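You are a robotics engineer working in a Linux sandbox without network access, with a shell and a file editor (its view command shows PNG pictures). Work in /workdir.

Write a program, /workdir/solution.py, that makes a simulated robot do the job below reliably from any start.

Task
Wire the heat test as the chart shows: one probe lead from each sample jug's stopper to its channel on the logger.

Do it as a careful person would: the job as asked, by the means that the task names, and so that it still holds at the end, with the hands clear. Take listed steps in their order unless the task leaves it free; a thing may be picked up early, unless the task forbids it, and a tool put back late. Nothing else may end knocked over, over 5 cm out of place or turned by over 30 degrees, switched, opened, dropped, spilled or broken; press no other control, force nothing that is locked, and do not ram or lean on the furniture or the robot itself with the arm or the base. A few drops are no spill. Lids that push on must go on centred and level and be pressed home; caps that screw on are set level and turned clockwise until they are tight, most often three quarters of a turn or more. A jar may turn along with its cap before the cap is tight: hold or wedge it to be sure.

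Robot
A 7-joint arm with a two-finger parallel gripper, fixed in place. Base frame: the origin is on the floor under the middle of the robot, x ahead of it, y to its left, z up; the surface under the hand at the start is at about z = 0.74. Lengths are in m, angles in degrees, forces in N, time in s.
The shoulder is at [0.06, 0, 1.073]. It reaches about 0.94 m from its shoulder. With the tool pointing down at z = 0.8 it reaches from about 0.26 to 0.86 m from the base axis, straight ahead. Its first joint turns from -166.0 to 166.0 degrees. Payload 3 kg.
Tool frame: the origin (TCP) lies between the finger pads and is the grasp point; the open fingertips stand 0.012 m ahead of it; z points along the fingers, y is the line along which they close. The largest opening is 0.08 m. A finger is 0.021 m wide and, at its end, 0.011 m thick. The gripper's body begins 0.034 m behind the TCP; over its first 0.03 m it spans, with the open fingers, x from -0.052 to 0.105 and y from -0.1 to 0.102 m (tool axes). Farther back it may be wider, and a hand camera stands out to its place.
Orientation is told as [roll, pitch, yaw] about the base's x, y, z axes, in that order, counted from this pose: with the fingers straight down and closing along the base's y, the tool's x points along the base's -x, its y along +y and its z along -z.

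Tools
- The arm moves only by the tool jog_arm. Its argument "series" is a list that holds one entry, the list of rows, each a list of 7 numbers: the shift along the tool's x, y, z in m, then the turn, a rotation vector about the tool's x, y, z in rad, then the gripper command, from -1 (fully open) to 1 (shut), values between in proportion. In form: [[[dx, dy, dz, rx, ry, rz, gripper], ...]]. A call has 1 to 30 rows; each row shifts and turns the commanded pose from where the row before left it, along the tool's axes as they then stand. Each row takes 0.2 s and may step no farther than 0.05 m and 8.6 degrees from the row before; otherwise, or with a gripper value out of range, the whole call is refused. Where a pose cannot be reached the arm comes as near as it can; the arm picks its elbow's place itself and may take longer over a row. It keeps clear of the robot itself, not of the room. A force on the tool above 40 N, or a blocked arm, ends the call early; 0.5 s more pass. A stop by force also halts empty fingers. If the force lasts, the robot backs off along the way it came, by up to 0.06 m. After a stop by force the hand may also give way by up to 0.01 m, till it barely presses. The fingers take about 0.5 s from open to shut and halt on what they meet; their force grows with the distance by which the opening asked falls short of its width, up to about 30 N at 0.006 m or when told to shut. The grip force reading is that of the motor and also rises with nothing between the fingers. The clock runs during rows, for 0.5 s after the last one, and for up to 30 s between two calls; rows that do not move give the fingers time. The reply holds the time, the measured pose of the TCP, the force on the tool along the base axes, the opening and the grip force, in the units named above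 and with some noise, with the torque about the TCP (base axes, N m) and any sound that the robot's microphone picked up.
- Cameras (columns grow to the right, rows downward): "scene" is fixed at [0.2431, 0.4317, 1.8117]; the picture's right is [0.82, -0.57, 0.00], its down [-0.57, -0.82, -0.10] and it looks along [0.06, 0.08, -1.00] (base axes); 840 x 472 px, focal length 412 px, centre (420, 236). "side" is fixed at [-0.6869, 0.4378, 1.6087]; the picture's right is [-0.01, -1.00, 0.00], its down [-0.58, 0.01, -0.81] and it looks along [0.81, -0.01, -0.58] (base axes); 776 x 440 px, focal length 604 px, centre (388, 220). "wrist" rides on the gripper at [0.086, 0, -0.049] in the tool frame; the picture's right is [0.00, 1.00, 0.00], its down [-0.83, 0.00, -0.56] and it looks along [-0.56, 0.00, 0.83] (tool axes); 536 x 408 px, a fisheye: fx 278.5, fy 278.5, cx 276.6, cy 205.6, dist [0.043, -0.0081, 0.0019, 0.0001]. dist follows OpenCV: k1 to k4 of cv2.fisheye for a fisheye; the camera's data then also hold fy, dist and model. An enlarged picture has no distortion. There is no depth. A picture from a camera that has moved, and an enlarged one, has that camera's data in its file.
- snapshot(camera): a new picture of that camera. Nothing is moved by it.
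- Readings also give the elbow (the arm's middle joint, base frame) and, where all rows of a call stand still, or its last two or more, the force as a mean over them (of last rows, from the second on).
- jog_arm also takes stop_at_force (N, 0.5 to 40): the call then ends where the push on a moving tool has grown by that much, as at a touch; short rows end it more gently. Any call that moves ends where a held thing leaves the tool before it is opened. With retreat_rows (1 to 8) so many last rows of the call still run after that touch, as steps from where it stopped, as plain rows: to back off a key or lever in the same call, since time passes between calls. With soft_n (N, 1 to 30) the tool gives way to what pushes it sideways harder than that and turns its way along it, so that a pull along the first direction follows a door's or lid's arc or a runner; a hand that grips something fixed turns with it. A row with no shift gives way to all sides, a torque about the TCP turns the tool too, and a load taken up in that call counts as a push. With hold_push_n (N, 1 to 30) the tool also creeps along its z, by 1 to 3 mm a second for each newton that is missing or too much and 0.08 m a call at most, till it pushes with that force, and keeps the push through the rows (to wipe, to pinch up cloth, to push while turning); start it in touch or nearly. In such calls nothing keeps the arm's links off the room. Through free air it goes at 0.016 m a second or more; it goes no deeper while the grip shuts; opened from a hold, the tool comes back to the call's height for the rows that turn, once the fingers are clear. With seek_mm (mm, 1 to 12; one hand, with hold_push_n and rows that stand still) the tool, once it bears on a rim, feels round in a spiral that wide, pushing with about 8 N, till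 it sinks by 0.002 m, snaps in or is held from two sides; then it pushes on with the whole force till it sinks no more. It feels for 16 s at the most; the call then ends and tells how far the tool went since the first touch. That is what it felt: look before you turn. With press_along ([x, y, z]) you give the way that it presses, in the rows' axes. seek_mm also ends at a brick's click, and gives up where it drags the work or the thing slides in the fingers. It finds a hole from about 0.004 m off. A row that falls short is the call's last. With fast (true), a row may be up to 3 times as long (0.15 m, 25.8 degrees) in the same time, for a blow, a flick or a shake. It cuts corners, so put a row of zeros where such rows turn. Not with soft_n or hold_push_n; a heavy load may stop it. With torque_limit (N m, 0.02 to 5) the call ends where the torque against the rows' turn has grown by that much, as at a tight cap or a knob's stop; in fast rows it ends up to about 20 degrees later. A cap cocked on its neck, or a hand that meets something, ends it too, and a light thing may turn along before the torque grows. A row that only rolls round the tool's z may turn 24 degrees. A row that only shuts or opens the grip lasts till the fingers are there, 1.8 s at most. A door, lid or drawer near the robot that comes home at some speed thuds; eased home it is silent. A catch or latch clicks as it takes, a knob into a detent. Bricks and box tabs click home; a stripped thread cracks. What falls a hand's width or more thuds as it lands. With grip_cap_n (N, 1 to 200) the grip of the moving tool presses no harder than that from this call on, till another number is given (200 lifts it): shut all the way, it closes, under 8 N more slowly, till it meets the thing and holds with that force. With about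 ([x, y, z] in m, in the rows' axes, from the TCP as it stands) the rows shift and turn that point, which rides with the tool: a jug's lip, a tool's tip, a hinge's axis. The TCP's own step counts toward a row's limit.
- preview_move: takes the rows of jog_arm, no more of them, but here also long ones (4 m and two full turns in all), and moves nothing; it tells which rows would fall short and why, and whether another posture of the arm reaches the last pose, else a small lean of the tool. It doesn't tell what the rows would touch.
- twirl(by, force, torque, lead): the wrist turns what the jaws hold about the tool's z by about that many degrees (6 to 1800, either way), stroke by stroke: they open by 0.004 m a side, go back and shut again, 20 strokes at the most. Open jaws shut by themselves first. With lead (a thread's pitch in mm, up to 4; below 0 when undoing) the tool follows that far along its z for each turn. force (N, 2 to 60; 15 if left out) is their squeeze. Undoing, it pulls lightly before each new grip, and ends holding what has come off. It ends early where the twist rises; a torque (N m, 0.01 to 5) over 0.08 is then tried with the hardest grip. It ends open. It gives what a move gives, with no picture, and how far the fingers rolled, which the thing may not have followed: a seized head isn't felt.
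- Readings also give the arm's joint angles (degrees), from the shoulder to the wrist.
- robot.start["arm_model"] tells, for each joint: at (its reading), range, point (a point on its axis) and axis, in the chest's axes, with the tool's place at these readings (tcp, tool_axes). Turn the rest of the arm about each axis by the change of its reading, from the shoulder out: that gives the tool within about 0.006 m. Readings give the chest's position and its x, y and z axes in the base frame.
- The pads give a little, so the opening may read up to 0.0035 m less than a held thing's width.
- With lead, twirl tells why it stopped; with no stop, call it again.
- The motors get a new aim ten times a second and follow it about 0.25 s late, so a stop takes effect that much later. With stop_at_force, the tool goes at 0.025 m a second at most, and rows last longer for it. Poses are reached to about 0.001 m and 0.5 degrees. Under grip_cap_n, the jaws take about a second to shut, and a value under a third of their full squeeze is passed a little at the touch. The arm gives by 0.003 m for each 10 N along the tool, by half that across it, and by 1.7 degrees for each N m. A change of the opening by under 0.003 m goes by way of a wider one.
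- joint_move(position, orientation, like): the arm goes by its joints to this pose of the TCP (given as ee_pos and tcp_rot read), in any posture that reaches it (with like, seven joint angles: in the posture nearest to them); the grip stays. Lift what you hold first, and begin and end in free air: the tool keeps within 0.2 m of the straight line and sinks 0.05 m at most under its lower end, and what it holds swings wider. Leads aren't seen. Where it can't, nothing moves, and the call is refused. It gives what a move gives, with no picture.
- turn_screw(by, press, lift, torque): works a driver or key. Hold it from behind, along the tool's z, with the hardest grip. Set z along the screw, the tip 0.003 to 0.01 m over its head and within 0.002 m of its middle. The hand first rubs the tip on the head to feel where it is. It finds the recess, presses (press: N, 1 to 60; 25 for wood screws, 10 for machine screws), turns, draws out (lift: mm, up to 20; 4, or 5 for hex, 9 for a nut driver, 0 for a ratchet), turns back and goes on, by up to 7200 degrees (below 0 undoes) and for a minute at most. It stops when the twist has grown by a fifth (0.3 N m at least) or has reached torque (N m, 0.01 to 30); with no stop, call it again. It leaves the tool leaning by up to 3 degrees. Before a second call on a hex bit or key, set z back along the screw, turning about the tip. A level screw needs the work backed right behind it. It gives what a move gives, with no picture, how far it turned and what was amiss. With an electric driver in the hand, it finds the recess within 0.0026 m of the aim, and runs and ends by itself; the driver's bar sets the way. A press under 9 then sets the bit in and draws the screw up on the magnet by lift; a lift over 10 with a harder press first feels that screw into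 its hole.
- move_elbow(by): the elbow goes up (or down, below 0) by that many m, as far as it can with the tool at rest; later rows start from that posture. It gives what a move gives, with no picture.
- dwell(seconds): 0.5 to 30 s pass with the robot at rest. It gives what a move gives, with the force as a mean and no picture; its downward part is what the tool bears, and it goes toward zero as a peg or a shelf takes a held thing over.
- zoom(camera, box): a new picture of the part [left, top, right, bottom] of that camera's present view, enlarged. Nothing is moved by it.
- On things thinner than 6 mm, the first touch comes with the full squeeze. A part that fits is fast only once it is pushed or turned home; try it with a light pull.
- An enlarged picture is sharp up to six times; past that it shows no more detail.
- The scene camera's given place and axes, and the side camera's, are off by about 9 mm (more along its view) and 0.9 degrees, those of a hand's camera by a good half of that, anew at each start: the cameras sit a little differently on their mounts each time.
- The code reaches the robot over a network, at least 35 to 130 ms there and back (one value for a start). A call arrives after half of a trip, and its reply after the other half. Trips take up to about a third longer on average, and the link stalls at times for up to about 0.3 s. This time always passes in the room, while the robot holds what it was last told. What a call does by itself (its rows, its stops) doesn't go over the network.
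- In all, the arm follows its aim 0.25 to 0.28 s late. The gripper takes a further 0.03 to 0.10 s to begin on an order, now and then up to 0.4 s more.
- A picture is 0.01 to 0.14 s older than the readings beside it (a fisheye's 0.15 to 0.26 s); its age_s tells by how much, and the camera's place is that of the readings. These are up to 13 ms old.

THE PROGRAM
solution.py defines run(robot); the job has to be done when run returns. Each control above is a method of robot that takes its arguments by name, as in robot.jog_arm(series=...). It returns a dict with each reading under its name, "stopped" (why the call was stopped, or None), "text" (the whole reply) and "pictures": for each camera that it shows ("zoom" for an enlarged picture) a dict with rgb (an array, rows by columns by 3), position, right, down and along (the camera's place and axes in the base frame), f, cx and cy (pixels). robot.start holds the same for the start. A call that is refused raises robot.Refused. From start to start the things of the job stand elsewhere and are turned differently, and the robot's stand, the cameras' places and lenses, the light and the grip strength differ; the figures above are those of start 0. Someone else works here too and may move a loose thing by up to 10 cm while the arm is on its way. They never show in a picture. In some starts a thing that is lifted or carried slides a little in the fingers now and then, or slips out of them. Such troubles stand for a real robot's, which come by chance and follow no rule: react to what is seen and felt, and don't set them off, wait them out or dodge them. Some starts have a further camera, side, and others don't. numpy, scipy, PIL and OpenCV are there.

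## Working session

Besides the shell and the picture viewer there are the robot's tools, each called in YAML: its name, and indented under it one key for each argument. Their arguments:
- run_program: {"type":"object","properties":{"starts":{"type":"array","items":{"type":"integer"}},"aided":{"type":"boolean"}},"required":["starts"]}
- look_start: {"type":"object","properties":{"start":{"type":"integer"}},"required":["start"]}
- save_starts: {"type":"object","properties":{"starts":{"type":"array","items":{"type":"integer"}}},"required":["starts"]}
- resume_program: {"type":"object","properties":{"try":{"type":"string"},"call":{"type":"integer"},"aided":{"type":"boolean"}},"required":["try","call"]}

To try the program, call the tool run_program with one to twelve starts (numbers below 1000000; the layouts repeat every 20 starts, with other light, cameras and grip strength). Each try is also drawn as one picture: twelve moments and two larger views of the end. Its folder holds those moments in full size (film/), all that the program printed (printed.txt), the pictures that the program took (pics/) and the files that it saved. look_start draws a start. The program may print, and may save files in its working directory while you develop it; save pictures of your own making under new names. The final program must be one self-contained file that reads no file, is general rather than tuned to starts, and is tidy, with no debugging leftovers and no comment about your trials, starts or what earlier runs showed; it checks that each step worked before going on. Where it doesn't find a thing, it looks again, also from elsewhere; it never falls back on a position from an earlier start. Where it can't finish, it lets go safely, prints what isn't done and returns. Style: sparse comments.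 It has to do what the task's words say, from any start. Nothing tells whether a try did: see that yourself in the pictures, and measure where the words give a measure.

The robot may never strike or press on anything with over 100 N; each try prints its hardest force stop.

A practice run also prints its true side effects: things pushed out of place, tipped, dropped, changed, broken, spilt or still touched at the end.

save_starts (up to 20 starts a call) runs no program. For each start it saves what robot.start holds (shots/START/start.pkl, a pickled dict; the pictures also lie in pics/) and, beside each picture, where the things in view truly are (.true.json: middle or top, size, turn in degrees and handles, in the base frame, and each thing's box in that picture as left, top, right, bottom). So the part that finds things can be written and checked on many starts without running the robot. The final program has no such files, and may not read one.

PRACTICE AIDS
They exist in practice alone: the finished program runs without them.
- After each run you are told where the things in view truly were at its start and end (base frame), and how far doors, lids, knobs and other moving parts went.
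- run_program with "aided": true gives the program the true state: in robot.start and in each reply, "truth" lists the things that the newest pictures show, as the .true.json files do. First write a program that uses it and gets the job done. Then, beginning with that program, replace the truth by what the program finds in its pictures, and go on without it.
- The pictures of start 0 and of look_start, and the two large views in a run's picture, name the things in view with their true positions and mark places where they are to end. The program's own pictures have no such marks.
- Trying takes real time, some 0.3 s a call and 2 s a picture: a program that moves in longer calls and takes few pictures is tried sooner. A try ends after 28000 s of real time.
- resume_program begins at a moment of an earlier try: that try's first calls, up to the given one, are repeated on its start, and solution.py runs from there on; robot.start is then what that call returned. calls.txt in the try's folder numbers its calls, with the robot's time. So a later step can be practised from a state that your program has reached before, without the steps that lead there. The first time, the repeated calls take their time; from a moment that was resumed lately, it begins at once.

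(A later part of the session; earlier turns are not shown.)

```bash
cd /workdir; cat > lg.sh <<'E'
tr '\n' '~' < runs/$1/log.txt | sed -E 's/~    \[([0-9]+) [a-z_]+\]/ [\1]/g; s/~   /; /g; s/ +/ /g; s/\[ /[/g; s/ 0\. 0\. \]/]/g; s/ 0\. \]/]/g; s/; heard snap//g; s/ dirt 0.0 / /g; s/ lean 45//g; s/marks (plug|probe) /m/g; s/; ease \[[^]]*\]; push 1/; push 1/g; s/(peck [-0-9]+ [-0-9]+ [A-Z])[a-z]+ ([-0-9.]+) \[[^]]*\]/\1 \2/g; s/\] \[[0-9]\.[0-9]+ +[0-9]\.[0-9]+ *\]/]/g' | tr '~' '\n'
E
for s in 0 1 9; do echo == $s; sh lg.sh 019_start$s; done
```

```text
== 0
 [0 find_logger] [1] [2] [3] [4] [5] [6] [7] [8]; calibrated 8 0.15 [-2.8717 -2.2861 4.5973 -2.3904 -1.6261 7.5528] [9] [10] [11] [12] [13]
# 57.9 plug 4 [0.09 -0.075] 67 0.76 cost 0.4 [14]; refit 0.74 [-1.3 0.7]; skew 39; pinch firm open 0.042; down [-0.6 0.7 0.7]; closed 0.0107 [0. 0.5 1.6] [15]; m[-38.28 -1.67] [16]; m[-36.68 -0.69]; socket [-0.4 -0. ]; peck 0 0 F 6.1; ease [-2. 0. -0.7]; push 1 15.5 [-1.3, 0.4, -0.3] [17] [18]
# 126.6 plug 1 [-0.185 -0.063] -67 0.75 cost 0.9 [19]; refit 0.76 [-0.8 -0.7]; skew 33; pinch firm open 0.038; down [0.4 -0.1 1. ]; closed 0.0106 [0.2 0.2 1.8] [20]; m[-37.71 -1.11] [21]; m[-36.03 0.51]; socket [-0.3 -0.1]; peck 0 0 F 4.4; push 1 14.2 [1.6, -1.2, -0.8] [22] [23]
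# 191.8 plug 2 [-0.098 -0.168] -86 0.75 cost -0.3 [24]; refit 0.77 [-0.6 0.5]; skew 0; pinch firm open 0.023; down [-1.1 -0.1 0.9]; closed 0.0102 [-1.1 -0.1 0.9] [25]; m[-35.68 1.17] [26]; m[-36.2 0.49]; socket [-0.7 -0. ]; peck 0 0 F 6.3; push 1 14.3 [-1.5, -1.4, -0.4] [27] [28]; moved probe 1 [-0.169 -0.116] [-0.157 -0.117] 0.62
# 257.6 plug 3 [0.05 -0.203] 88 0.76 cost -0.3 [29]; refit 0.78 [-0.4 -0. ]; skew 0; pinch firm open 0.023; down [0.1 0.1 0.8]; closed 0.0103 [0.1 0.1 0.7] [30]; m[-36.78 0.53] [31]; m[-37.54 -1.01]; socket [-0.4]; peck 0 0 F 6.1; push 1 13.9 [-0.3, -1.1, -1.6] [32] [33]
# 330.6 probe 2 [-0.09 -0.218] -84 0.79 cost -0.3 [34]; refit 0.86 [-0.1 -0.3]; skew 1; pinch firm open 0.024; down [-0.7 1.5 0.7]; closed 0.0121 [-0.5 1. 0.7] [35]; m[-33.27 0.65] [36] [37]; m[-33.02 0.23 47.86 -0.01] [1.5 1.9 0.8]; fit [0.9 1. 6.3] 3.4 [-1.3 1. 0.2 -1.9 0.7]; peck 0 0 F 7.4; push 1 43.7 [1.9, 0.7, 20.6] [38] [39]; moved probe 1 [-0.157 -0.117] [-0.166 -0.067] 0.61
# 395.2 probe 3 [0.04 -0.257] 88 0.8 cost -0.3 [40]; refit 0.86 [-0.3]; skew 0; pinch firm open 0.024; down [-0.6 -1. 0.8]; closed 0.0119 [-0.6 -1. 0.8] [41]; m[-32.9 1.21] [42] [43]; m[-34.71 -0.84 44.94 1.04] [1.74 2.28 0.8 ]; fit [-0.5 -0.2 1.8] 1.4 [-0.8 0.8 0.1 -1.2 0.2]; peck 0 0 F 6.6; push 1 44.8 [-3.5, -2.6, 19.1] [44] [45]; moved probe 4 [0.062 -0.119] [0.064 -0.101] 0.74
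# 457.6 probe 4 [0.064 -0.101] 94 0.74 cost 0.7 [46]; refit 0.87 [-0.7 -0.5]; skew 27; pinch firm open 0.029 dirt 0.12; down [0.1 1. 13.4]
!! the hand can't get down to the bench; recover 0.0286 [0.066 -0.101 0.029] [47] [48]
# 492.2 probe 4 [0.064 -0.111] 121 0.75 cost 2.5 [49]; refit 0.88 [-2.9 0.7]; skew 155; pinch (-16, 0.0065) open 0.034; down [-0.7 -0.8 1. ]; closed 0.0113 [-0.5 -0.4 1.4]; laid at [0.058 -0.159] 90 [50] [51]
# 539.3 probe 1 [-0.166 -0.067] -9 0.61 cost 3.3 [52]; refit 0.8 [-1.5 -1.4]; skew 9; pinch firm open 0.027 dirt 0.01; down [-0.2 1.1 0.4]; closed 0.0116 [0.1 0.5 1.7] [53]; m[-36.41 -1.65] [54] [55]; m[-23.91 7.15 53.78 0.9 ] [0.07 1.5 0.52]
!! the end sits badly in the fingers; recover 0.0115 [0.175 0.034 0.316] [56] [57]; moved probe 1 [-0.166 -0.069] [-0.174 -0.051] 0.63
# 611.2 probe 1 [-0.174 -0.051] 24 0.63 cost 5.0; pinch (0, 0.00225) open 0.01 dirt 0.01; down [0.5 0.1 0.8]; closed 0.0019 [0.2 0.2 0.7] [58] [59]; moved probe 1 [-0.174 -0.051] [-0.154 -0.06 ] 0.66
# 662.7 probe 1 [-0.154 -0.06 ] -21 0.66 cost 0.1 [60]; refit 0.87 [-1.7]; skew 13; pinch firm open 0.029; down [0.8 0.3 1. ]; closed 0.0118 [0.8 0.5 1.4] [61]; m[-36.55 -2.63] [62] [63]; m[-32.97 0.81 46.06 0.42] [1.69 2.42 0.85]; fit [1.2 -0.9 0.8] 2.6 [-1.2 1.1 0.1 -1.6 0.1]; peck 0 0 F 6.9; push 1 46.2 [-1.7, -1.1, 19.0] [64] [65]
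# 735.4 probe 4 [0.057 -0.155] 125 0.79 cost 0.3 [66]; refit 0.85 [-0.4 0.1]; skew 35; pinch firm open 0.039; down [0.1 0.2 0.7]; closed 0.0119 [-0.2 0. 1.1] [67]; m[-34.67 -0.43] [68] [69]; m[-33.38 -0.38 47.14 0.53] [1.47 2.12 0.84]; fit [0.3 0.7 6.5] 5.3 [-1.6 1.2 0.3 -2.4 0.8]; peck 0 0 F 6.5; push 1 44.4 [0.0, -0.9, 19.9] [70]; seat plug -0.4 0.43 1.0 [71]; seat plug 0.2 1.05 1.0 [72]; seat plug 0.2 1.05 1.0 [73]; seat plug 0.2 1.08 1.0 [74]; seat probe 0.6 0.97 1.0 [75]; seat probe 0.2 0.9 1.0 [76]; seat probe 0.6 0.89 1.0 [77]; seat probe 0.6 0.93 1.0 [78]
undone []; wall 1173 cpu 58
== 1
 [0 find_logger] [1] [2] [3] [4] [5] [6] [7] [8]; calibrated 8 0.15 [-4.0287 -0.9418 -6.1939 2.5391 -4.6054 -6.6018] [9]; JUG MOVED [0.3257 0.0374 0.244 ] [0.3393 0.0379 0.244 ] [10] [11] [12] [13]
# 59.0 plug 1 [-0.03 -0.06] -120 0.76 cost 2.7 [14]; refit 0.75 [-0.5 -0.6]; skew 144; pinch (-14, 0.006) open 0.038 dirt 0.01; down [-0.2 0.1 1. ]; closed 0.0108 [-0.1 -0.2 2.1]; laid at [-0.102 -0.126] -90 [15] [16]
# 108.0 plug 4 [0.165 -0.054] 116 0.7 cost 5.1 [17]; refit 0.78 [0.9 -0.3]
!! no room to take the plug; recover 0.0794 [0.159 -0.087 0.076] [18] [19]
# 135.5 plug 1 [-0.102 -0.13 ] -95 0.75 cost -0.2 [20]; refit 0.78 [-0.3 0.2]; skew 5; pinch firm open 0.025; down [1.5 -1.3 1.1]; closed 0.0109 [1.4 -1.3 1.1] [21]; m[-39.39 -2.95] [22]; m[-37.31 -0.96]; socket [0.1 -0.4]; peck 0 0 F 5.3; push 1 13.5 [-1.0, -0.2, 0.9] [23] [24]
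# 199.0 plug 2 [-0.197 -0.202] -60 0.74 cost -0.3 [25]; refit 0.77 [0.6 -0.3]; skew 0; pinch firm open 0.023; down [-0.2 0.4 1. ]; closed 0.0105 [-0.1 0.4 1. ] [26]; m[-37. -0.4] [27]; m[-37.07 -0.4]; socket [0.1 -0.1]; peck 0 0 F 6.1; push 1 13.6 [-1.3, -0.7, 0.0] [28] [29]
# 263.8 plug 3 [0.158 -0.165] 84 0.76 cost -0.3 [30]; refit 0.79 [0.7 -0. ]; skew 0; pinch firm open 0.023; down [0.2 0.7 1.1]; closed 0.01 [0.2 0.8 1.1] [31]; m[-37.72 -0.65] [32]; m[-36.37 0.42]; socket [-0.1 -0.1]; peck 0 0 F 5.4; push 1 13.9 [-1.5, -0.2, -0.2] [33] [34]
# 342.8 plug 4 [0.166 -0.054] 117 0.7 cost 6.6 [35]; refit 0.79 [0.2]
!! no room to take the plug; recover 0.0797 [0.159 -0.087 0.076] [36] [37]
# 370.2 plug 4 [0.165 -0.054] 117 0.7 cost 5.7; pinch (0, 0.00225) open 0.024; down [0.3 -1.1 1. ]; closed 0.0014 [0.3 -1.2 1.1] [38] [39]
# 421.7 plug 4 [0.164 -0.052] 116 0.68 cost 5.1; pinch (0, 0.00225) open 0.029; down [0.4 0.3 1.1]; closed 0.0019 [0.3 0.4 1. ] [40] [41]; moved plug 4 [0.164 -0.052] [0.196 -0.067] 0.69
# 476.4 plug 4 [0.196 -0.067] 63 0.69 cost 0.5 [42]; refit 0.75 [-0. 1.2]; skew 27; pinch firm open 0.033; down [1.6 0.4 0.9]; closed 0.0103 [1.6 0.3 0.9] [43]; m[-36.71 1.31] [44]; m[-37.77 0.27]; socket [-0.1 -0.1]; peck 0 0 T 1.7; peck 1 0 T 0.6; peck -1 0 F 5.0; ease [1.2 0. -0.6]; push 0 9.5 [-0.5, -0.5, -1.5]; ease [0.2 0. -3.3]; ease [0.2 0. 2.5]; ease [-0.4 0. -3.3]; push 0 9.8 [-0.1, 0.3, -1.5]; push 1 14.7 [-0.3, -0.2, 3.0] [45] [46]
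# 593.9 probe 2 [-0.172 -0.238] -50 0.76 cost -0.3 [47]; refit 0.88 [0.9 -1.1]; skew 1; pinch firm open 0.024; down [-0.2 0.7 1. ]; closed 0.0111 [-0.5 0.4 0.9] [48]; m[-33.91 -0.28] [49] [50]; m[-33.63 0.09 45.62 -1.57] [1.87 2.31 0.82]; fit [0.4 -0.1 1.2] 0.8 [-0.7 0.7 0. -0.8 0.1]; peck 0 0 F 7.5; ease [-0.6 -2.2]; push 1 44.3 [2.3, -3.1, 19.8] [51] [52]
# 668.0 probe 3 [0.151 -0.219] 77 0.75 cost -0.3 [53]; refit 0.87 [0.2 0.6]; skew 0; pinch firm open 0.024; down [0.2 -0.1 1. ]; closed 0.0117 [-0. -0.3 0.9] [54]; m[-33.73 0.24] [55] [56]; m[-33.25 0.6 46.54 -0.06] [1.86 2.03 0.82]; fit [0.9 0.4 2. ] 0.3 [-0.4 0.4 0. -0.5 0.2]; peck 0 0 F 7.2; ease [0.6 -2.4]; push 1 44.3 [0.3, 0.1, 0.2] [57] [58]; moved probe 4 [0.195 -0.104] [0.187 -0.09 ] 0.66
# 744.1 probe 1 [-0.055 -0.105] -120 0.77 cost 2.5 [59]; refit 0.86 [-0.5 -1.3]; skew 154; pinch (-23, 0.0065) open 0.034; down [0.9 0.3 0.5]; closed 0.011 [0.6 0.3 0.8]; laid at [-0.054 -0.166] -90 [60] [61]
# 793.0 probe 1 [-0.053 -0.167] -97 0.81 cost -0.2 [62]; refit 0.87 [-0.4 0.5]; skew 5; pinch firm open 0.026; down [0.3 -0.3 1. ]; closed 0.0116 [0.4 -0.3 1. ] [63]; m[-34.26 -0.47] [64] [65]; m[-34.12 -0.87 44.54 4.79] [1.53 0.52 0.85]; fit [-0.7 0.2 0.7] 0.0 [-0. 0. -0. 0. 0.1]; peck 0 0 T -1.2; peck 1 0 T -1.2; peck -1 0 T -1.2; peck 2 0 T -1.5; peck -2 0 T -1.2; peck 3 0 T -1.2; peck -3 0 T -1.2; peck 0 1 T -1.2; peck 0 -1 T -1.0
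!! the probe doesn't go in; recover 0.0113 [0.182 0.037 0.311] [66] [67]
# 922.2 probe 4 [0.186 -0.088] -52 0.66 cost 3.4 [68]; refit 0.63 [1.3 1.8]; skew 6; pinch (-23, 0.0065) raised open 0.027 dirt 0.02; down [0.4 0.7]; closed 0.0118 [0.5 0.5 0.6]; laid at [0.218 -0.134] -60 [69] [70]
# 968.6 probe 1 [-0.054 -0.161] -54 0.81 cost -0.3 [71]; refit 0.88 [-0.2 -0. ]; skew 0; pinch firm open 0.024; down [0.3 -0.2]; closed 0.0117 [-0.2 -1.3] [72]; m[-33.71 -0.06] [73] [74]; m[-33.94 -0.22 45.5 -0.91] [1.92 1.98 0.85]; fit [0.1 -0. 1.6] 0.9 [-0.7 0.7 0. -0.9 0.2]; peck 0 0 F 6.3; push 1 44.5 [-3.2, -4.8, 20.1] [75] [76]
# 1033.8 probe 4 [0.216 -0.12 ] 94 0.66 cost 3.8 [77]; refit 0.87 [0.4 0.8]; skew 10; pinch (-16, 0.0065) raised open 0.027 dirt 0.1 lean 40; down [0. -0. -0.4]; closed 0.0119 [-0.1 -0.5 0.3]; laid at [0.218 -0.174] 90 [78] [79]
# 1078.6 probe 4 [0.219 -0.17 ] 115 0.71 cost 0.1 [80]; refit 0.83 [-0.4 1.9]; skew 26; pinch firm open 0.034; down [-0.1 1.1 0.8]; closed 0.0118 [0.4 0.6 0.3] [81]; m[-31.89 2.63] [82] [83]; m[-34.53 -0.58 49.07 0.11] [1.64 2.21 0.84]; fit [-0.1 4. 9.7] 1.0 [0.4 -0.2 -0.1 0.7 1.1]; peck 0 0 T -1.0; peck 1 0 T -1.2; peck -1 0 F 7.0; push 1 43.2 [1.1, 3.2, 8.9] [84]; seat plug 0.2 1.06 1.0 [85]; seat plug 0.4 1.01 1.0 [86]; seat plug 0.4 0.99 1.0 [87]; seat plug 0.2 1.14 1.0 [88]; seat probe 0.6 1.0 1.0 [89]; seat probe 0.8 0.89 1.0 [90]; seat probe 0.8 0.91 1.0 [91]; seat probe 0.6 0.96 1.0 [92]
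undone []; wall 1628 cpu 83
== 9
 [0 find_logger] [1] [2] [3] [4] [5] [6] [7] [8]; calibrated 8 0.27 [1.8881 2.0172 -2.1286 -1.5013 -13.0622 -2.3581] [9]; JUG MOVED [0.319 0.0407 0.2443] [0.3303 0.0454 0.244 ] [10] [11] [12] [13]
# 58.5 plug 4 [0.159 -0.161] 107 0.73 cost 0.4 [14]; refit 0.8 [0.7 0.1]; skew 10; pinch firm open 0.021; down [-0.4 -0.3 1.6]; closed 0.0105 [-0.5 -0.3 1.5] [15]; m[-38.43 -1.55] [16]; m[-36.6 0.18]; socket [0.6 0.1]; peck 0 0 F 6.8; push 1 13.8 [-0.6, -0.7, -2.4] [17] [18]
# 132.6 plug 1 [-0.13 -0.071] -89 0.77 cost 3.2 [19]; refit 0.77 [0.9 0.1]; skew 61; pinch (-14, 0.006) open 0.066; down [-0.2 0.4 1.5]; closed 0.0278 [-0. 0.4 1.6]; laid at [-0.134 -0.071] -30 [20] [21]
# 184.1 plug 1 [-0.129 -0.072] -27 0.71 cost -0.3 [22]; refit 0.74 [-0.4 -1.7]; skew 2; pinch firm open 0.023; down [-0.2 0.4 1.3]; closed 0.0102 [0. 0.5 1.4] [23]; m[-36.93 -0.09] [24]; m[-36.77 -0.05]; socket [0.6 -0.2]; peck 0 0 F 5.6; push 1 13.8 [-0.2, -0.3, -0.6] [25] [26]
# 249.2 plug 2 [-0.045 -0.164] -114 0.76 cost 0.1 [27]; refit 0.64 [-0.2 0.2]; skew 25; pinch firm open 0.033; down [0.1 0.7 1.2]; closed 0.0106 [0.3 0.9 2.3] [28]; m[-36.63 0.14] [29]; m[-36.82 -0.11]; socket [0.5 0.1]; peck 0 0 F 5.9; push 1 13.7 [0.0, -1.7, 0.1] [30] [31]; moved probe 1 [-0.118 -0.12 ] [-0.118 -0.101] 0.73
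# 317.3 plug 3 [0.105 -0.117] 77 0.77 cost 3.1 [32]; refit 0.71 [-0.3]; skew 119; pinch (-14, 0.006) open 0.066 lean 40; down [-0.2 0.5 1.1]; closed 0.0103 [-0.4 0.2 2. ]; laid at [0.05 -0.199] 90; STOP stopped in row 1: the force on the tool passed its limit at 40 N (the readings are from af [-1.7, 0.4, 4.8] [33] [34]; moved plug 3 [0.05 -0.199] [0.063 -0.198] 0.77
# 364.8 plug 3 [0.063 -0.198] 92 0.77 cost -0.0 [35]; refit 0.79 [0.8 -0.1]; skew 0; pinch firm open 0.023; down [-0.1 0.5 3.1]; closed 0.0109 [-0.2 0.5 3.1] [36]; m[-37.05 -0.27] [37]; m[-35.94 0.15]; socket [0.6]; peck 0 0 F 5.8; ease [0.5 -0. -2.6]; ease [-1.3 -0. 1.9]; push 1 13.5 [0.6, -1.1, 0.7] [38] [39]
# 437.2 probe 2 [-0.065 -0.212] -98 0.79 cost -0.2 [40]; refit 0.87 [0.1 -0.3]; skew 10; pinch firm open 0.027; down [0.1 -0.3 1.3]; closed 0.011 [0.1 -0.3 1.4] [41]; m[-33.88 -0.05] [42] [43]; m[-32.86 -1.1 48.04 -0.77] [1.27 1.77 0.79]; fit [-0.2 1.4 11.4] 14.7 [-2.7 1.8 0.6 -4.1 1.3]; peck 0 0 T -0.7; peck 1 0 T -0.8; peck -1 0 F 6.4; push 1 44.3 [0.7, -2.8, 20.2] [44] [45]
# 524.8 probe 3 [0.075 -0.163] 66 0.76 cost -0.2 [46]; refit 0.87 [0.4 0.2]; skew 0; pinch firm open 0.024; down [0.8 -0.3 1. ]; closed 0.0117 [0.7 -0.3 0.9] [47]; m[-32.59 1.29] [48] [49]; m[-33.4 -0.08 46.46 0.42] [1.79 2.04 0.8 ]; fit [0.3 0.3 3.5] 2.5 [-1.2 1.1 0. -1.4 0.4]; peck 0 0 T 0.8; peck 1 0 T -0.5; peck -1 0 F 7.7; push 1 44.2 [0.3, 1.2, 0.4] [50] [51]
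# 609.0 probe 4 [0.161 -0.219] 70 0.71 cost -0.3 [52]; refit 0.87 [-0.1 1. ]; skew 0; pinch firm open 0.024; down [0. 0.4 1.2]; closed 0.0115 [0. 0.5 1.2] [53]; m[-34.02 0.11] [54] [55]; m[-33.85 -0.45 46.6 0.53] [1.77 2. 0.83]; fit [0. 0.8 4.6] 2.0 [-1. 1. 0.1 -1.3 0.5]; peck 0 0 F 7.1; push 1 44.0 [-0.2, 0.9, 0.6] [56] [57]
# 678.9 probe 1 [-0.108 -0.107] -64 0.72 cost 3.2 [58]; refit 0.83 [0.8 -0. ]; skew 61; pinch (-16, 0.0065) open 0.068; down [-0.2 -1. 1.3]; closed 0.0319 [0.2 -0.8 1.5]; laid at [-0.11 -0.135] -75 [59] [60]
# 727.8 probe 1 [-0.11 -0.135] -71 0.73 cost -0.3 [61]; refit 0.88 [0.2 -1.3]; skew 1; pinch firm open 0.024; down [0.3 -0.1 1.4]; closed 0.0115 [0.2 0.1 1.4] [62]; m[-33.73 0.1] [63] [64]; m[-33.4 -0.86 47.97 0.1 ] [1.36 1.99 0.82]; fit [-0.1 1.7 9.5] 6.6 [-1.8 1.3 0.3 -2.6 1.1]; peck 0 0 T -0.8; peck 1 0 T -1.1; peck -1 0 F 7.7; push 1 44.1 [0.8, 0.3, 0.7] [65]; seat plug 0.2 1.04 1.0 [66]; seat plug 0.4 1.01 1.0 [67]; seat plug 0.4 1.05 1.0 [68]; seat plug 0.2 1.07 1.0 [69]; seat probe 0.6 0.93 1.0 [70]; seat probe 0.8 0.88 1.0 [71]; seat probe 0.2 0.9 1.0 [72]; seat probe 0.4 0.91 1.0 [73]
undone []; wall 1169 cpu 55
```

```bash
cd /workdir; ls; wc -l src/*; cat mk.sh dev_tail.py; cat src/f_job.py
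```

```text
__pycache__
ba.py
cal0.pkl
cal0b.pkl
dev.py
dev_tail.py
ends.pkl
exp1.py
exp2.py
exp_head.py
lg.sh
mk.sh
mock.py
mont.py
off.py
pics
runs
shots
solution.py
src
src_015
start0
sv.py
t.py
t10.py
t11.py
t12.py
t2.py
t3.py
t4.py
t5.py
t6.py
t7.py
t8.py
t9.py
v
  218 src/a_base.py
  337 src/b_arm.py
  157 src/c_see.py
  205 src/d_leads.py
  158 src/e_hold.py
  111 src/e_inhand.py
  540 src/f_job.py
 1726 total
cd /workdir; cat src/[a-y]_*.py dev_tail.py > solution.py; python -c "import solution"


_run = run
def run(robot):
    import pickle, sys, os, builtins, time
    np.set_printoptions(precision=4, suppress=True, linewidth=160)
    os.makedirs('views', exist_ok=True)
    log = open('log.txt', 'w')
    def say(*a, **k):
        builtins.print(*a, file=log, flush=True)
        if not str(a[0]).startswith(('  ', '#')): builtins.print(*a)
    globals()['print'] = say
    old = Hand.picture; n = [0]
    def picture(self, *a):
        v = old(self, *a); f = sys._getframe(1); tag = f.f_code.co_name; job = f.f_locals.get('self')
        d = dict(v.__dict__); d['rgb'] = v.rgb.astype(np.uint8); r = self.room
        held = getattr(job, 'held', None)
        pickle.dump({'view': d, 'mount': self.mount, 'args': a, 'time': self.reading['time'],
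                     'room': (r.table, r.logger, r.back, r.edge, [(j.hole, j.colour, j.channel, j.wired) for j in r.jugs]),
                     'held': held and (held.kind.name, held.front, held.way),
                     'leads': [({k.name: (e.front, e.way) for k, e in l.ends.items()}, l.jug.channel, [k.name for k in l.seated]) for l in getattr(job, 'leads', [])]},
                    open(f'views/{n[0]:03d}_{tag}.pkl', 'wb'))
        cv2.imwrite(f'views/{n[0]:03d}_{tag}.jpg', d['rgb'][..., ::-1]); say(f'    [{n[0]} {tag}]'); n[0] += 1
        return v
    Hand.picture = picture
    t = time.time()
    try: _run(robot)
    except Exception as e:
        import traceback
        say('   ' + traceback.format_exc()); say('CRASH', repr(e)[:150])
    finally: say('   wall', round(time.time() - t), 'cpu', round(time.process_time()))


# ---------------------------------------------------------------- the job

@dataclass(eq=False)
class Lead:
    ends: dict
    jug: Jug
    seated: set = field(default_factory=set)
    failed: dict = field(default_factory=lambda: {PLUG: [], PROBE: []})


class Survey:
    """Finds the logger, the jugs, the chart's pairs and the leads, and keeps track of them."""

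    def __init__(self, robot):
        self.robot, self.room = robot, Room()
        self.hand = Hand(robot, self.room)
        self.leads, self.bench = [], None

    @property
    def yaw(self):
        return bearing(self.room.back)

    def lookouts(self):
        """Places where the logger may be, each with the way to look at it."""
        seen = [place for picture in self.robot.start["pictures"].values()
                for place in probe_sightings(View(picture), NOMINAL_TABLE)]
        if seen:
            middle = np.median(seen, axis=0)
            for swing in (0, 0.4, -0.4):
                yield flat(middle) + 0.15 * heading(bearing(middle) + swing), bearing(middle) + swing
        for angle in np.radians([0, 30, -30, 60, -60, 90, -90, 120, -120]):
            yield 0.62 * heading(angle), angle

    def find_logger(self):
        """Finds the logger and sets the camera's mount by it; gives the pictures of its sockets' numbers."""
        hand, room = self.hand, self.room
        for place, yaw in self.lookouts():
            room.table, room.jugs, hand.mount = NOMINAL_TABLE, [], np.zeros(6)
            target = place + (room.table + SOCKET_HEIGHT) * Z
            if not hand.look_from(target, 0.5, 52, yaw):
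                continue
            first = hand.picture(target, 0.26)
            found = locate_logger(first, target, room.table)
            if found:
                room.logger, room.back = found
                self.find_jugs()
                labels = self.calibrate(first) if room.jugs else None
                if labels:
                    return labels
        raise Trouble("the logger isn't found")

    def calibrate(self, first):
        hand, room, labels = self.hand, self.room, None
        sightings, miss = [(first, socket_pixels(first, room, 0.01))], np.inf
        for i, (distance, pitch, swing, roll) in enumerate((
                (0.33, 40, 0, 0), (0.29, 32, -30, 0), (0.29, 60, -30, 30), (0.27, 70, 0, 0),
                (0.29, 60, 30, -30), (0.29, 32, 30, 0), (0.2, 48, 0, 0))):
            if hand.look_from(room.logger, distance, pitch, self.yaw + np.radians(swing), roll):
                view = hand.picture(room.logger, 0.095)
                found = socket_pixels(view, room, 0.02 if i < 3 else 0.008)
                if len(found) < 2 and len(sightings) < 2:
                    return None
                sightings.append((view, found))
                hand.mount, miss = adjust(sightings, room)
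        print("   calibrated", len(sightings), round(miss * 1000, 2), hand.mount * 1000)
        return socket_labels(sightings[1][0], room) if len(sightings) > 3 and miss < 0.001 else None

    def jug_views(self):
        for right, distance, pitch in ((0, 0.33, 58), (-0.2, 0.3, 65), (0.2, 0.3, 65), (0, 0.42, 45)):
            if self.hand.look_from(self.room.at(right, 0.03, JUG_HEIGHT), distance, pitch, self.yaw):
                yield self.hand.picture()

    def find_jugs(self):
        """Finds the stoppers that have no probe yet, wherever they now stand."""
        room = self.room
        missing = [jug for jug in room.jugs if not jug.wired]
        for view in self.jug_views():
            holes = locate_stoppers(view, room.at(0, 0.02, 0), room, 1.1, 0.34)
            holes = [hole for hole in holes if all(dist(hole, jug.hole) > 0.05 for jug in room.jugs if jug not in missing)]
            moves = np.array([dist(jug.hole, hole) for jug in missing for hole in holes]).reshape(len(missing), len(holes))
            pairs = [(missing[i], holes[j]) for i, j in zip(*linear_sum_assignment(moves)) if moves[i, j] < 0.13]
            for jug, hole in pairs:
                if dist(jug.hole, hole) > 0.01: print("   JUG MOVED", room.local(jug.hole), room.local(hole))
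                jug.hole = hole
                missing.remove(jug)
            if not self.leads:
                spare = [hole for hole in holes if all(dist(hole, jug.hole) > 0.1 for jug in room.jugs)]
                room.jugs += [Jug(hole) for hole in spare[:CHANNELS - len(room.jugs)]]
                for jug in room.jugs:
                    jug.colour = jug_colour(view, jug, room.table) if jug.colour is None else jug.colour
            if not missing and len(room.jugs) == CHANNELS and all(jug.colour is not None for jug in room.jugs):
                break

    def find_channels(self, labels):
        hand, room = self.hand, self.room
        chart = room.at(0, 0.25, 0.28)
        for distance, pitch, swing in ((0.45, 32, 0), (0.4, 22, 0), (0.52, 32, 0.2), (0.52, 32, -0.2), (0.36, 40, 0)):
            if hand.look_from(chart, distance, pitch, self.yaw + swing):
                channels = read_chart(chart_rows(hand.picture(chart, 0.28), chart, room), labels, room.jugs)
                if channels:
                    for jug, channel in zip(room.jugs, channels):
                        jug.channel = channel
                    return
        raise Trouble("the chart can't be read")

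    def bench_views(self):
        hand, room = self.hand, self.room
        for right, distance in ((0, 0.36), (-0.2, 0.3), (0.2, 0.3), (-0.38, 0.3), (0.38, 0.3)):
            if hand.look_from(room.at(right, -0.13, 0), distance, 72, self.yaw):
                view = hand.picture()
                if self.bench is None:
                    room.edge = bench_edge(view, room) + 0.004
                bench = Bench(view, room, room.at(0, -0.12, 0), 1.2, 0.46, 0.001)
                if right == 0 or self.bench is None:
                    self.bench = bench
                yield view, bench

    def sightings(self):
        """The loose ends seen so far, after each further look at the bench."""
        found = []
        for view, bench in self.bench_views():
            hidden = [view.hit(view.project(self.home(lead, kind).middle), self.room.table + 0.006)
                      for lead in self.leads for kind in lead.seated]
            for end in bench.ends(PLUG) + bench.ends(PROBE):
                if all(dist(end.middle, place) > 0.015 for place in hidden):
                    end.bench = bench
                    found.append(end)
            found.sort(key=lambda end: -end.score)
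            found = [end for i, end in enumerate(found)
                     if all(dist(end.middle, other.middle) > 0.012 or end.kind is not other.kind for other in found[:i])]
            yield {kind: [end for end in found if end.kind is kind] for kind in (PLUG, PROBE)}

    def find_leads(self):
        """Pairs plugs with probes, and gives each lead the channel that spares crossing the others."""
        room, count, found = self.room, len(self.room.jugs), {}
        for found in self.sightings():
            if all(len(ends) >= count and ends[count - 1].score > 0.5 for ends in found.values()):
                break
        if not found or any(len(ends) < count for ends in found.values()):
            raise Trouble("not all the leads can be seen")
        plugs, probes = found[PLUG][:count], found[PROBE][:count]
        plugs.sort(key=lambda plug: np.arctan2(*-room.local(plug.along(-0.12))[1::-1]) % (2 * np.pi))
        trails = [self.bench.follow(plug) for plug in plugs]
        order = best_pairs(np.array([[side_by_side_cost(plug, probe) + min(link_cost(trail, probe), 60) / 3
                                      for probe in probes] for plug, trail in zip(plugs, trails)]))[0]
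        jugs = sorted(room.jugs, key=lambda jug: jug.channel)
        self.leads = [Lead({PLUG: plug, PROBE: probes[i]}, jug) for plug, i, jug in zip(plugs, order, jugs)]

    def track(self):
        """Finds the loose ends again; gives those that were seen, with their leads."""
        seen = []
        for found in self.sightings():
            seen, sure = [], True
            for kind, ends in found.items():
                leads = [lead for lead in self.leads if kind not in lead.seated]
                moves = np.array([[dist(lead.ends[kind].middle, end.middle) for end in ends] for lead in leads])
                moves = moves.reshape(len(leads), len(ends))
                doubts = np.array([max(0.6 - end.score, 0) for end in ends])
                pairs = list(zip(*linear_sum_assignment(np.minimum(moves, 0.04) + 0.1 * moves + 0.2 * doubts)))
                sure &= len(pairs) == len(leads) and all(moves[i, j] < 0.03 or doubts[j] < 0.05 for i, j in pairs)
                seen += [(leads[i], ends[j]) for i, j in pairs]
            if sure:
                break
        for lead, end in seen:
            if dist(lead.ends[end.kind].middle, end.middle) > 0.012: print("   moved", end.kind.name, lead.jug.channel + 1, self.room.local(lead.ends[end.kind].middle)[:2].round(3), self.room.local(end.middle)[:2].round(3), round(end.score, 2))
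            lead.ends[end.kind] = end
        return seen

    def home(self, lead, kind):
        """An end as it stands when it is seated."""
        if kind is PLUG:
            return End(kind, self.room.socket(lead.jug.channel), self.room.back)
        return End(kind, lead.jug.hole, -Z)

    def survey(self):
        self.hand.grip(0.08)
        labels = self.find_logger()
        self.find_jugs()
        self.find_channels(labels)
        self.find_leads()


class Job(Survey):
    def __init__(self, robot):
        super().__init__(robot)
        self.held = self.way_out = self.way_back = None

    def mark(self, lead, kind, seated):
        (lead.seated.add if seated else lead.seated.discard)(kind)
        lead.jug.wired = PROBE in lead.seated
        self.room.plugged = {lead.jug.channel for lead in self.leads if PLUG in lead.seated}

    def choose(self, seen):
        """The end to take next, with its pinches: plugs before probes, and what lies free before what doesn't."""
        def rank(lead, end):
            outer = abs(lead.jug.channel - 1.5) > 1
            return (4 + outer if end.kind is PROBE else 1 - outer) + 0.6 * len(lead.failed[end.kind])

        best = None
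        for lead, end in sorted(seen, key=lambda pair: rank(*pair)):
            if (best and best[0] < rank(lead, end)) or (end.kind is PROBE and PLUG not in lead.seated):
                continue
            options = pinches(end, end.bench, self.hand, lead.failed[end.kind])
            if not options or options[0].cost > 7:
                options += cable_pinches(end, end.bench, self.hand, lead.failed[end.kind], far=False)
                options.sort(key=lambda pinch: pinch.cost)
            if options:
                choice = rank(lead, end) + 8 * options[0].dirt + 0.1 * options[0].cost, lead, end, options
                best = min(best or choice, choice, key=lambda entry: entry[0])
        return best and best[1:]

    def hover(self, options):
        """Goes above the best pinch that the arm can get to."""
        tried = []
        for pinch in options:
            if len(tried) < 8 and not any(pinch.like(other) for other in tried):
                if self.hand.reach(pinch.place + hover_offset(self.room), pinch.axes, pinch.place):
                    return pinch
                tried.append(pinch)
        raise Trouble("the arm can't get at the lead")

    def look_closer(self, lead, end, pinch):
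        """Sees the end from close by, and sets the pinch by that."""
        hand, kind = self.hand, end.kind
        hand.rest()
        close = Bench(hand.picture(end.middle, 0.075), self.room, end.middle, 0.2, 0.2, 0.0005)
        sharp = close.fit(kind, end.middle, bearing(end.way), 24)
        print("   refit", round(sharp.score, 2), ((sharp.front - end.front)[:2] * 1000).round(1))
        if sharp.score < 0.42:
            raise Trouble(f"the {kind.name} is no longer there")
        sharp.bench, lead.ends[kind] = end.bench, sharp
        for option in pinches(sharp, close, hand, lead.failed[kind]):
            if option.way @ pinch.way > 0.9:
                return option
        raise Trouble(f"no room to take the {kind.name}")

    def close_on(self, pinch):
        """Goes down to the bench and shuts the fingers, gently at first; gives the width held."""
        hand, above = self.hand, pinch.place + 0.02 * Z
        print("   pinch", "firm" if pinch.handle.firm else (round(pinch.handle.along * 1000), pinch.handle.radius), "raised" if pinch.raised else "", "open", round(pinch.opening, 3), "dirt", round(pinch.dirt, 2), "lean", round(np.degrees(np.arccos(-pinch.axes[2, 2]))))
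        hand.grip(pinch.opening)
        if hand.line(above, pinch.axes, stop_at_force=5):
            raise Trouble("the hand met something on its way down")
        hand.settle(above, pinch.axes)
        touched = hand.line(pinch.place + 0.005 * Z, step=0.003, stop_at_force=4)
        if touched or hand.line(pinch.place - (0 if pinch.raised else 0.003 * Z), step=0.001, stop_at_force=3):
            hand.shift(0.001 * Z)
        print("   down", ((hand.pose()[0] - pinch.place) * 1000).round(1))
        if hand.pose()[0][2] > self.room.table + TOUCH_HEIGHT + OVER_CABLES + 0.004:
            raise Trouble("the hand can't get down to the bench")
        hand.grip(0.0, grip_cap_n=12)
        width = hand.grip(0.0, grip_cap_n=200)
        print("   closed", width, ((hand.pose()[0] - pinch.place) * 1000).round(1))
        if width < 2 * pinch.handle.radius - 0.0035:
            raise Trouble("the fingers missed the lead")
        self.way_back = hand.pose(), pinch.opening
        return width

    def take(self, lead, end, pinch):
        """Picks an end up; tells whether it is held well enough to be put in."""
        hand, room, kind, handle = self.hand, self.room, end.kind, pinch.handle
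        square = self.close_on(pinch) < 2 * handle.radius + 0.001
        place = hand.pose()[0]
        if square:
            way = pinch.way * np.sign(pinch.way @ end.way)
            end = End(kind, flat(place) - way * handle.along + (room.table + kind.radius) * Z, way)
        self.grasp(end)
        other = PROBE if kind is PLUG else PLUG
        hand.tether = (self.home(lead, other) if other in lead.seated else lead.ends[other]).tail
        return handle.firm and square and place[2] < room.table + TOUCH_HEIGHT + 0.0035

    def grasp(self, end):
        """Notes how an end sits in the hand."""
        place, axes = self.hand.pose()
        self.held = End(end.kind, axes.T @ (end.front - place), axes.T @ end.way)
        self.hand.load = self.held.along(np.linspace(-end.kind.body, end.kind.pin, 6))

    def in_hand(self):
        place, axes = self.hand.pose()
        return End(self.held.kind, place + axes @ self.held.front, axes @ self.held.way)

    def inspect(self, over_stopper=False):
        """Looks how the end sits in the fingers now; gives the picture."""
        self.hand.rest()
        if self.hand.reading["grip_width"] < 0.007:
            raise Trouble("the end has slipped out of the fingers")
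        guess = self.in_hand()
        view = self.hand.picture(guess.along(guess.kind.pin / 2 - 0.018), 0.055)
        end = held_end(view, guess, over_stopper)
        if end is None:
            raise Trouble("the end sits badly in the fingers")
        self.grasp(end)
        return view

    def let_go(self, opening, away):
        hand = self.hand
        hand.grip(opening)
        self.held = self.way_out = self.way_back = None
        hand.load = np.zeros((0, 3))
        hand.shift(away, stop_at_force=6)
        hand.grip(0.08)

    def lay_down(self, place, opening):
        hand = self.hand
        hand.line(place + 0.006 * Z, step=0.005, stop_at_force=6)
        hand.line(place + 0.001 * Z, step=0.002, stop_at_force=4)
        self.let_go(opening, 0.05 * Z - 0.01 * self.room.back)

    def shift_end(self, lead, pinch):
        """Lays the held end where it can be taken better."""
        hand, held, tool = self.hand, self.in_hand(), self.hand.pose()
        lying, goal = lead.ends[held.kind], tool[0]
        hand.shift(0.025 * Z)
        for end, (place, axes) in itertools.islice(clear_spots(held, tool, lying, lying.bench, hand), 0, 60, 5):
            if hand.reach(place + 0.025 * Z, axes, place):
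                lead.ends[end.kind], goal = end, place
                print("   laid at", self.room.local(end.middle)[:2].round(3), round(np.degrees(bearing(end.way) - self.yaw)))
                break
        self.lay_down(goal, pinch.opening)

    def drag(self, pinch, spot, distance, bench):
        """Pulls a lead over the bench by its cable."""
        hand, goal = self.hand, drag_goal(pinch, spot, distance, bench, self.hand)
        self.close_on(pinch)
        hand.shift(0.008 * Z)
        hand.line(goal + 0.008 * Z, step=0.005, stop_at_force=5)
        self.lay_down(flat(hand.pose()[0]) + goal[2] * Z, pinch.opening)

    def fetch(self, lead, kind):
        """Draws an end that can't be seen or reached back onto the bench, starting from the lead's other end."""
        other = PROBE if kind is PLUG else PLUG
        if other is PROBE and other in lead.seated:
            raise Trouble("a plug can't be found")
        end = lead.ends[other]
        if other in lead.seated:
            home = self.home(lead, other)
            end = End(other, self.bench.below(home.tail) + home.front - home.tail, home.way)
        pinch = self.hover(cable_pinches(end, self.bench, self.hand, lead.failed[kind], far=True))
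        lead.failed[kind].append(pinch)
        self.drag(pinch, pinch.place, 0.14, self.bench)

    def aligned(self, home, side, gap):
        """The tool pose that puts the held end on a hole's axis with its tip a gap before the mouth."""
        axes = hold(home.way, np.degrees(np.arctan2(self.held.way[2], self.held.way[0])), side)
        return home.along(-home.kind.pin - gap) - axes @ self.held.front, axes

    def sides(self, kind):
        return [-Z] if kind is PLUG else [heading(self.yaw + angle) for angle in np.radians([0, 20, -20, 40, -40])]

    def carry(self, lead, kind):
        """Brings the held end before its hole; gives the side that the hand holds it from."""
        hand, home = self.hand, self.home(lead, kind)
        hand.shift(0.02 * Z)
        hand.shift(0.03 * Z - 0.02 * self.room.back)
        self.inspect()
        for side in self.sides(kind):
            if hand.reach(*self.aligned(home, side, 0.025 if kind is PLUG else 0.06), self.aligned(home, side, -kind.pin)[0]):
                return side
        raise Trouble(f"no way to carry the {kind.name}")

    def line_up(self, lead, kind, side):
        """Sights the hole and the held end together; gives the end as it is to stand."""
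        hand, room, jug = self.hand, self.room, lead.jug
        if kind is PROBE:
            hand.rest()
            holes = locate_stoppers(hand.picture(jug.hole, 0.05), jug.hole, room, 0.07, 0.07, 0.0003)
            if not holes:
                raise Trouble("the stopper isn't where it was")
            jug.hole = holes[0]
        home = self.home(lead, kind)
        self.way_out = home
        for _ in range(3):
            hand.line(*self.aligned(home, side, 0.008), stop_at_force=4)
            view = self.inspect(over_stopper=kind is PROBE)
            if abs(self.depth(home) + 0.008) < 0.003:
                break
        if kind is PLUG:
            home.front = sight_socket(view, home.front, room)
            if home.front is None:
                home.front = room.socket(jug.channel)
                raise Trouble("the socket isn't where it was")
            print("   socket", ((room.local(home.front) - room.local(room.socket(jug.channel)))[:2] * 1000).round(1))
        return home

    def depth(self, home):
        return (self.in_hand().along(home.kind.pin) - home.front) @ home.way

    def enter(self, home, side):
        """Feels for the hole with the tip, mainly along the line of sight, where the picture tells least."""
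        hand, across = self.hand, np.cross(home.way, side)
        for deeper, sideways in ((0, 0), (1, 0), (-1, 0), (2, 0), (-2, 0), (3, 0), (-3, 0), (0, 1), (0, -1)):
            place, axes = self.aligned(home, side, 0.004)
            hand.settle(place + 0.0022 * (deeper * side + sideways * across), axes)
            stopped = hand.shift(0.011 * home.way, step=0.001, stop_at_force=8)
            print("   peck", deeper, sideways, bool(stopped), round(self.depth(home) * 1000, 1), hand.reading["ft_force"])
            if self.depth(home) > 0.0038:
                return
            hand.shift(-(self.depth(home) + 0.004) * home.way)
            if hand.reading["grip_width"] < 0.007:
                break
        raise Trouble(f"the {home.kind.name} doesn't go in")

    def ease(self, home):
        """Gives way to what pushes the hand across the hole's axis."""
        for _ in range(3):
            force = self.hand.rest(0.8)
            across = force - home.way * (force @ home.way)
            print("   ease", (across @ np.column_stack([self.room.right, self.room.back, Z])).round(1))
            if np.linalg.norm(across) < 2:
                break
            self.hand.shift(0.0012 * unit(across))

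    def grip_pose(self, home, side, gap):
        """The tool pose for a full grip on an end that stands a gap out of its hole."""
        return home.along(-gap - home.kind.grip - 0.001) - 0.003 * side, hold(home.way, LEANS[0], side)

    def grip_in_hole(self, home, side, gap):
        hand = self.hand
        hand.line(*self.grip_pose(home, side, gap), step=0.004, stop_at_force=5)
        hand.settle(*self.grip_pose(home, side, gap))
        hand.grip(0.0, grip_cap_n=12)
        if hand.grip(0.0, grip_cap_n=200) < 0.007:
            raise Trouble(f"the {home.kind.name} has come out again")
        self.grasp(End(home.kind, home.along(-gap), home.way))

    def press_home(self, home, side):
        """Pushes till the end snaps in, with a fresh grip where it binds."""
        hand, kind, snaps = self.hand, home.kind, self.hand.snaps
        for attempt in range(4):
            if attempt > 1:
                gap = kind.pin - self.depth(home)
                hand.grip(0.022)
                self.grip_in_hole(home, side, gap)
            self.ease(home)
            if self.depth(home) < kind.pin - 0.012:
                hand.shift((kind.pin - 0.008 - self.depth(home)) * home.way, step=0.003, stop_at_force=16)
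            hand.shift((kind.pin + 0.008 - self.depth(home)) * home.way, step=0.001, stop_at_force=20 if attempt else 16)
            print("   push", hand.snaps - snaps, round(self.depth(home) * 1000, 1), hand.reading["ft_force"])
            if hand.snaps > snaps or (attempt > 1 and self.depth(home) > kind.pin - 0.002):
                return
        raise Trouble(f"the {kind.name} doesn't snap home")

    def leave(self, lead, kind):
        self.mark(lead, kind, True)
        self.let_go(0.024, -0.07 * self.hand.aim[1][:, 2])

    def insert(self, lead, kind):
        side = self.carry(lead, kind)
        home = self.line_up(lead, kind, side)
        self.enter(home, side)
        self.press_home(home, side)
        self.leave(lead, kind)

    def recover(self):
        """Draws out what is half in, lays what is held back where it lay, and lifts the hand clear."""
        hand, home = self.hand, self.way_out
        print("   recover", hand.reading["grip_width"], self.room.local(hand.pose()[0]).round(3))
        holding = hand.opening == 0 and hand.reading["grip_width"] > 0.001
        if holding and home is not None:
            hand.shift(-max(self.depth(home) + 0.025, 0) * home.way, step=0.004, stop_at_force=25)
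        if holding and self.way_back is not None:
            (place, axes), opening = self.way_back
            if dist(hand.pose()[0], place) < 0.03 or hand.reach(place + 0.025 * Z, axes, place):
                self.lay_down(place, opening)
                return
        near_bench = hand.pose()[0][2] < self.room.table + 0.03
        self.let_go(max(hand.reading["grip_width"] + 0.012, hand.opening),
                    0.05 * Z - 0.01 * self.room.back if near_bench else -0.05 * hand.aim[1][:, 2])

    def step(self):
        """Takes one end a step nearer to its place."""
        self.find_jugs()
        choice = self.choose(self.track())
        if choice is None:
            self.fetch(*self.undone()[0])
            return
        lead, end, options = choice
        print("#", self.hand.reading["time"], end.kind.name, lead.jug.channel + 1, self.room.local(end.middle)[:2].round(3), round(np.degrees(bearing(end.way) - self.yaw)), round(end.score, 2), "cost", round(options[0].cost, 1))
        pinch = options[0]
        try:
            pinch = self.hover(options)
            if pinch.handle.radius == CABLE_RADIUS:
                self.drag(pinch, end.middle, 0.08, end.bench)
                return
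            pinch = self.look_closer(lead, end, pinch)
            print("   skew", round(np.degrees(np.arccos(np.clip(pinch.way @ end.way, -1, 1)))))
            if self.take(lead, lead.ends[end.kind], pinch):
                self.insert(lead, end.kind)
            else:
                self.shift_end(lead, pinch)
        finally:
            lead.failed[end.kind].append(pinch)

    def undone(self):
        return [(lead, kind) for kind in (PLUG, PROBE) for lead in self.leads if kind not in lead.seated]

    def gap_seen(self, home):
        """Looks how far an end stands out of its hole, from further places if it isn't seen there."""
        gap = None
        for pitch, swing in ((70, 0), (60, 0.5), (60, -0.5)) if home.kind is PLUG else ((25, 0), (25, 0.5), (25, -0.5)):
            if self.hand.look_from(home.middle, 0.22, pitch, self.yaw + swing):
                gap = seat_gap(self.hand.picture(home.middle, 0.075), home)
                if gap is not None and gap < 0.003:
                    break
        return gap

    def check(self):
        """Looks at every seated end, and presses home what has been drawn out a little."""
        for lead, kind in itertools.product(self.leads, (PLUG,)):
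            self.check_end(lead, kind)
        for lead in sorted(self.leads, key=lambda lead: self.room.local(lead.jug.hole)[0]):
            self.check_end(lead, PROBE)

    def check_end(self, lead, kind):
        hand, home = self.hand, self.home(lead, kind)
        gap = self.gap_seen(home)
        if gap is None:
            print("   NOT SEEN", kind.name, lead.jug.channel + 1)
        elif gap > 0.003:
            print("   STANDS OUT", kind.name, lead.jug.channel + 1)

    def work(self):
        self.survey()
        for _ in range(30):
            if not self.undone():
                break
            try:
                self.step()
            except Trouble as trouble:
                print("!!", trouble)
                self.recover()
        self.check()
        self.find_jugs()
        print("undone", [(lead.jug.channel + 1, kind.name) for lead, kind in self.undone()])


def run(robot):
    Job(robot).work()
```

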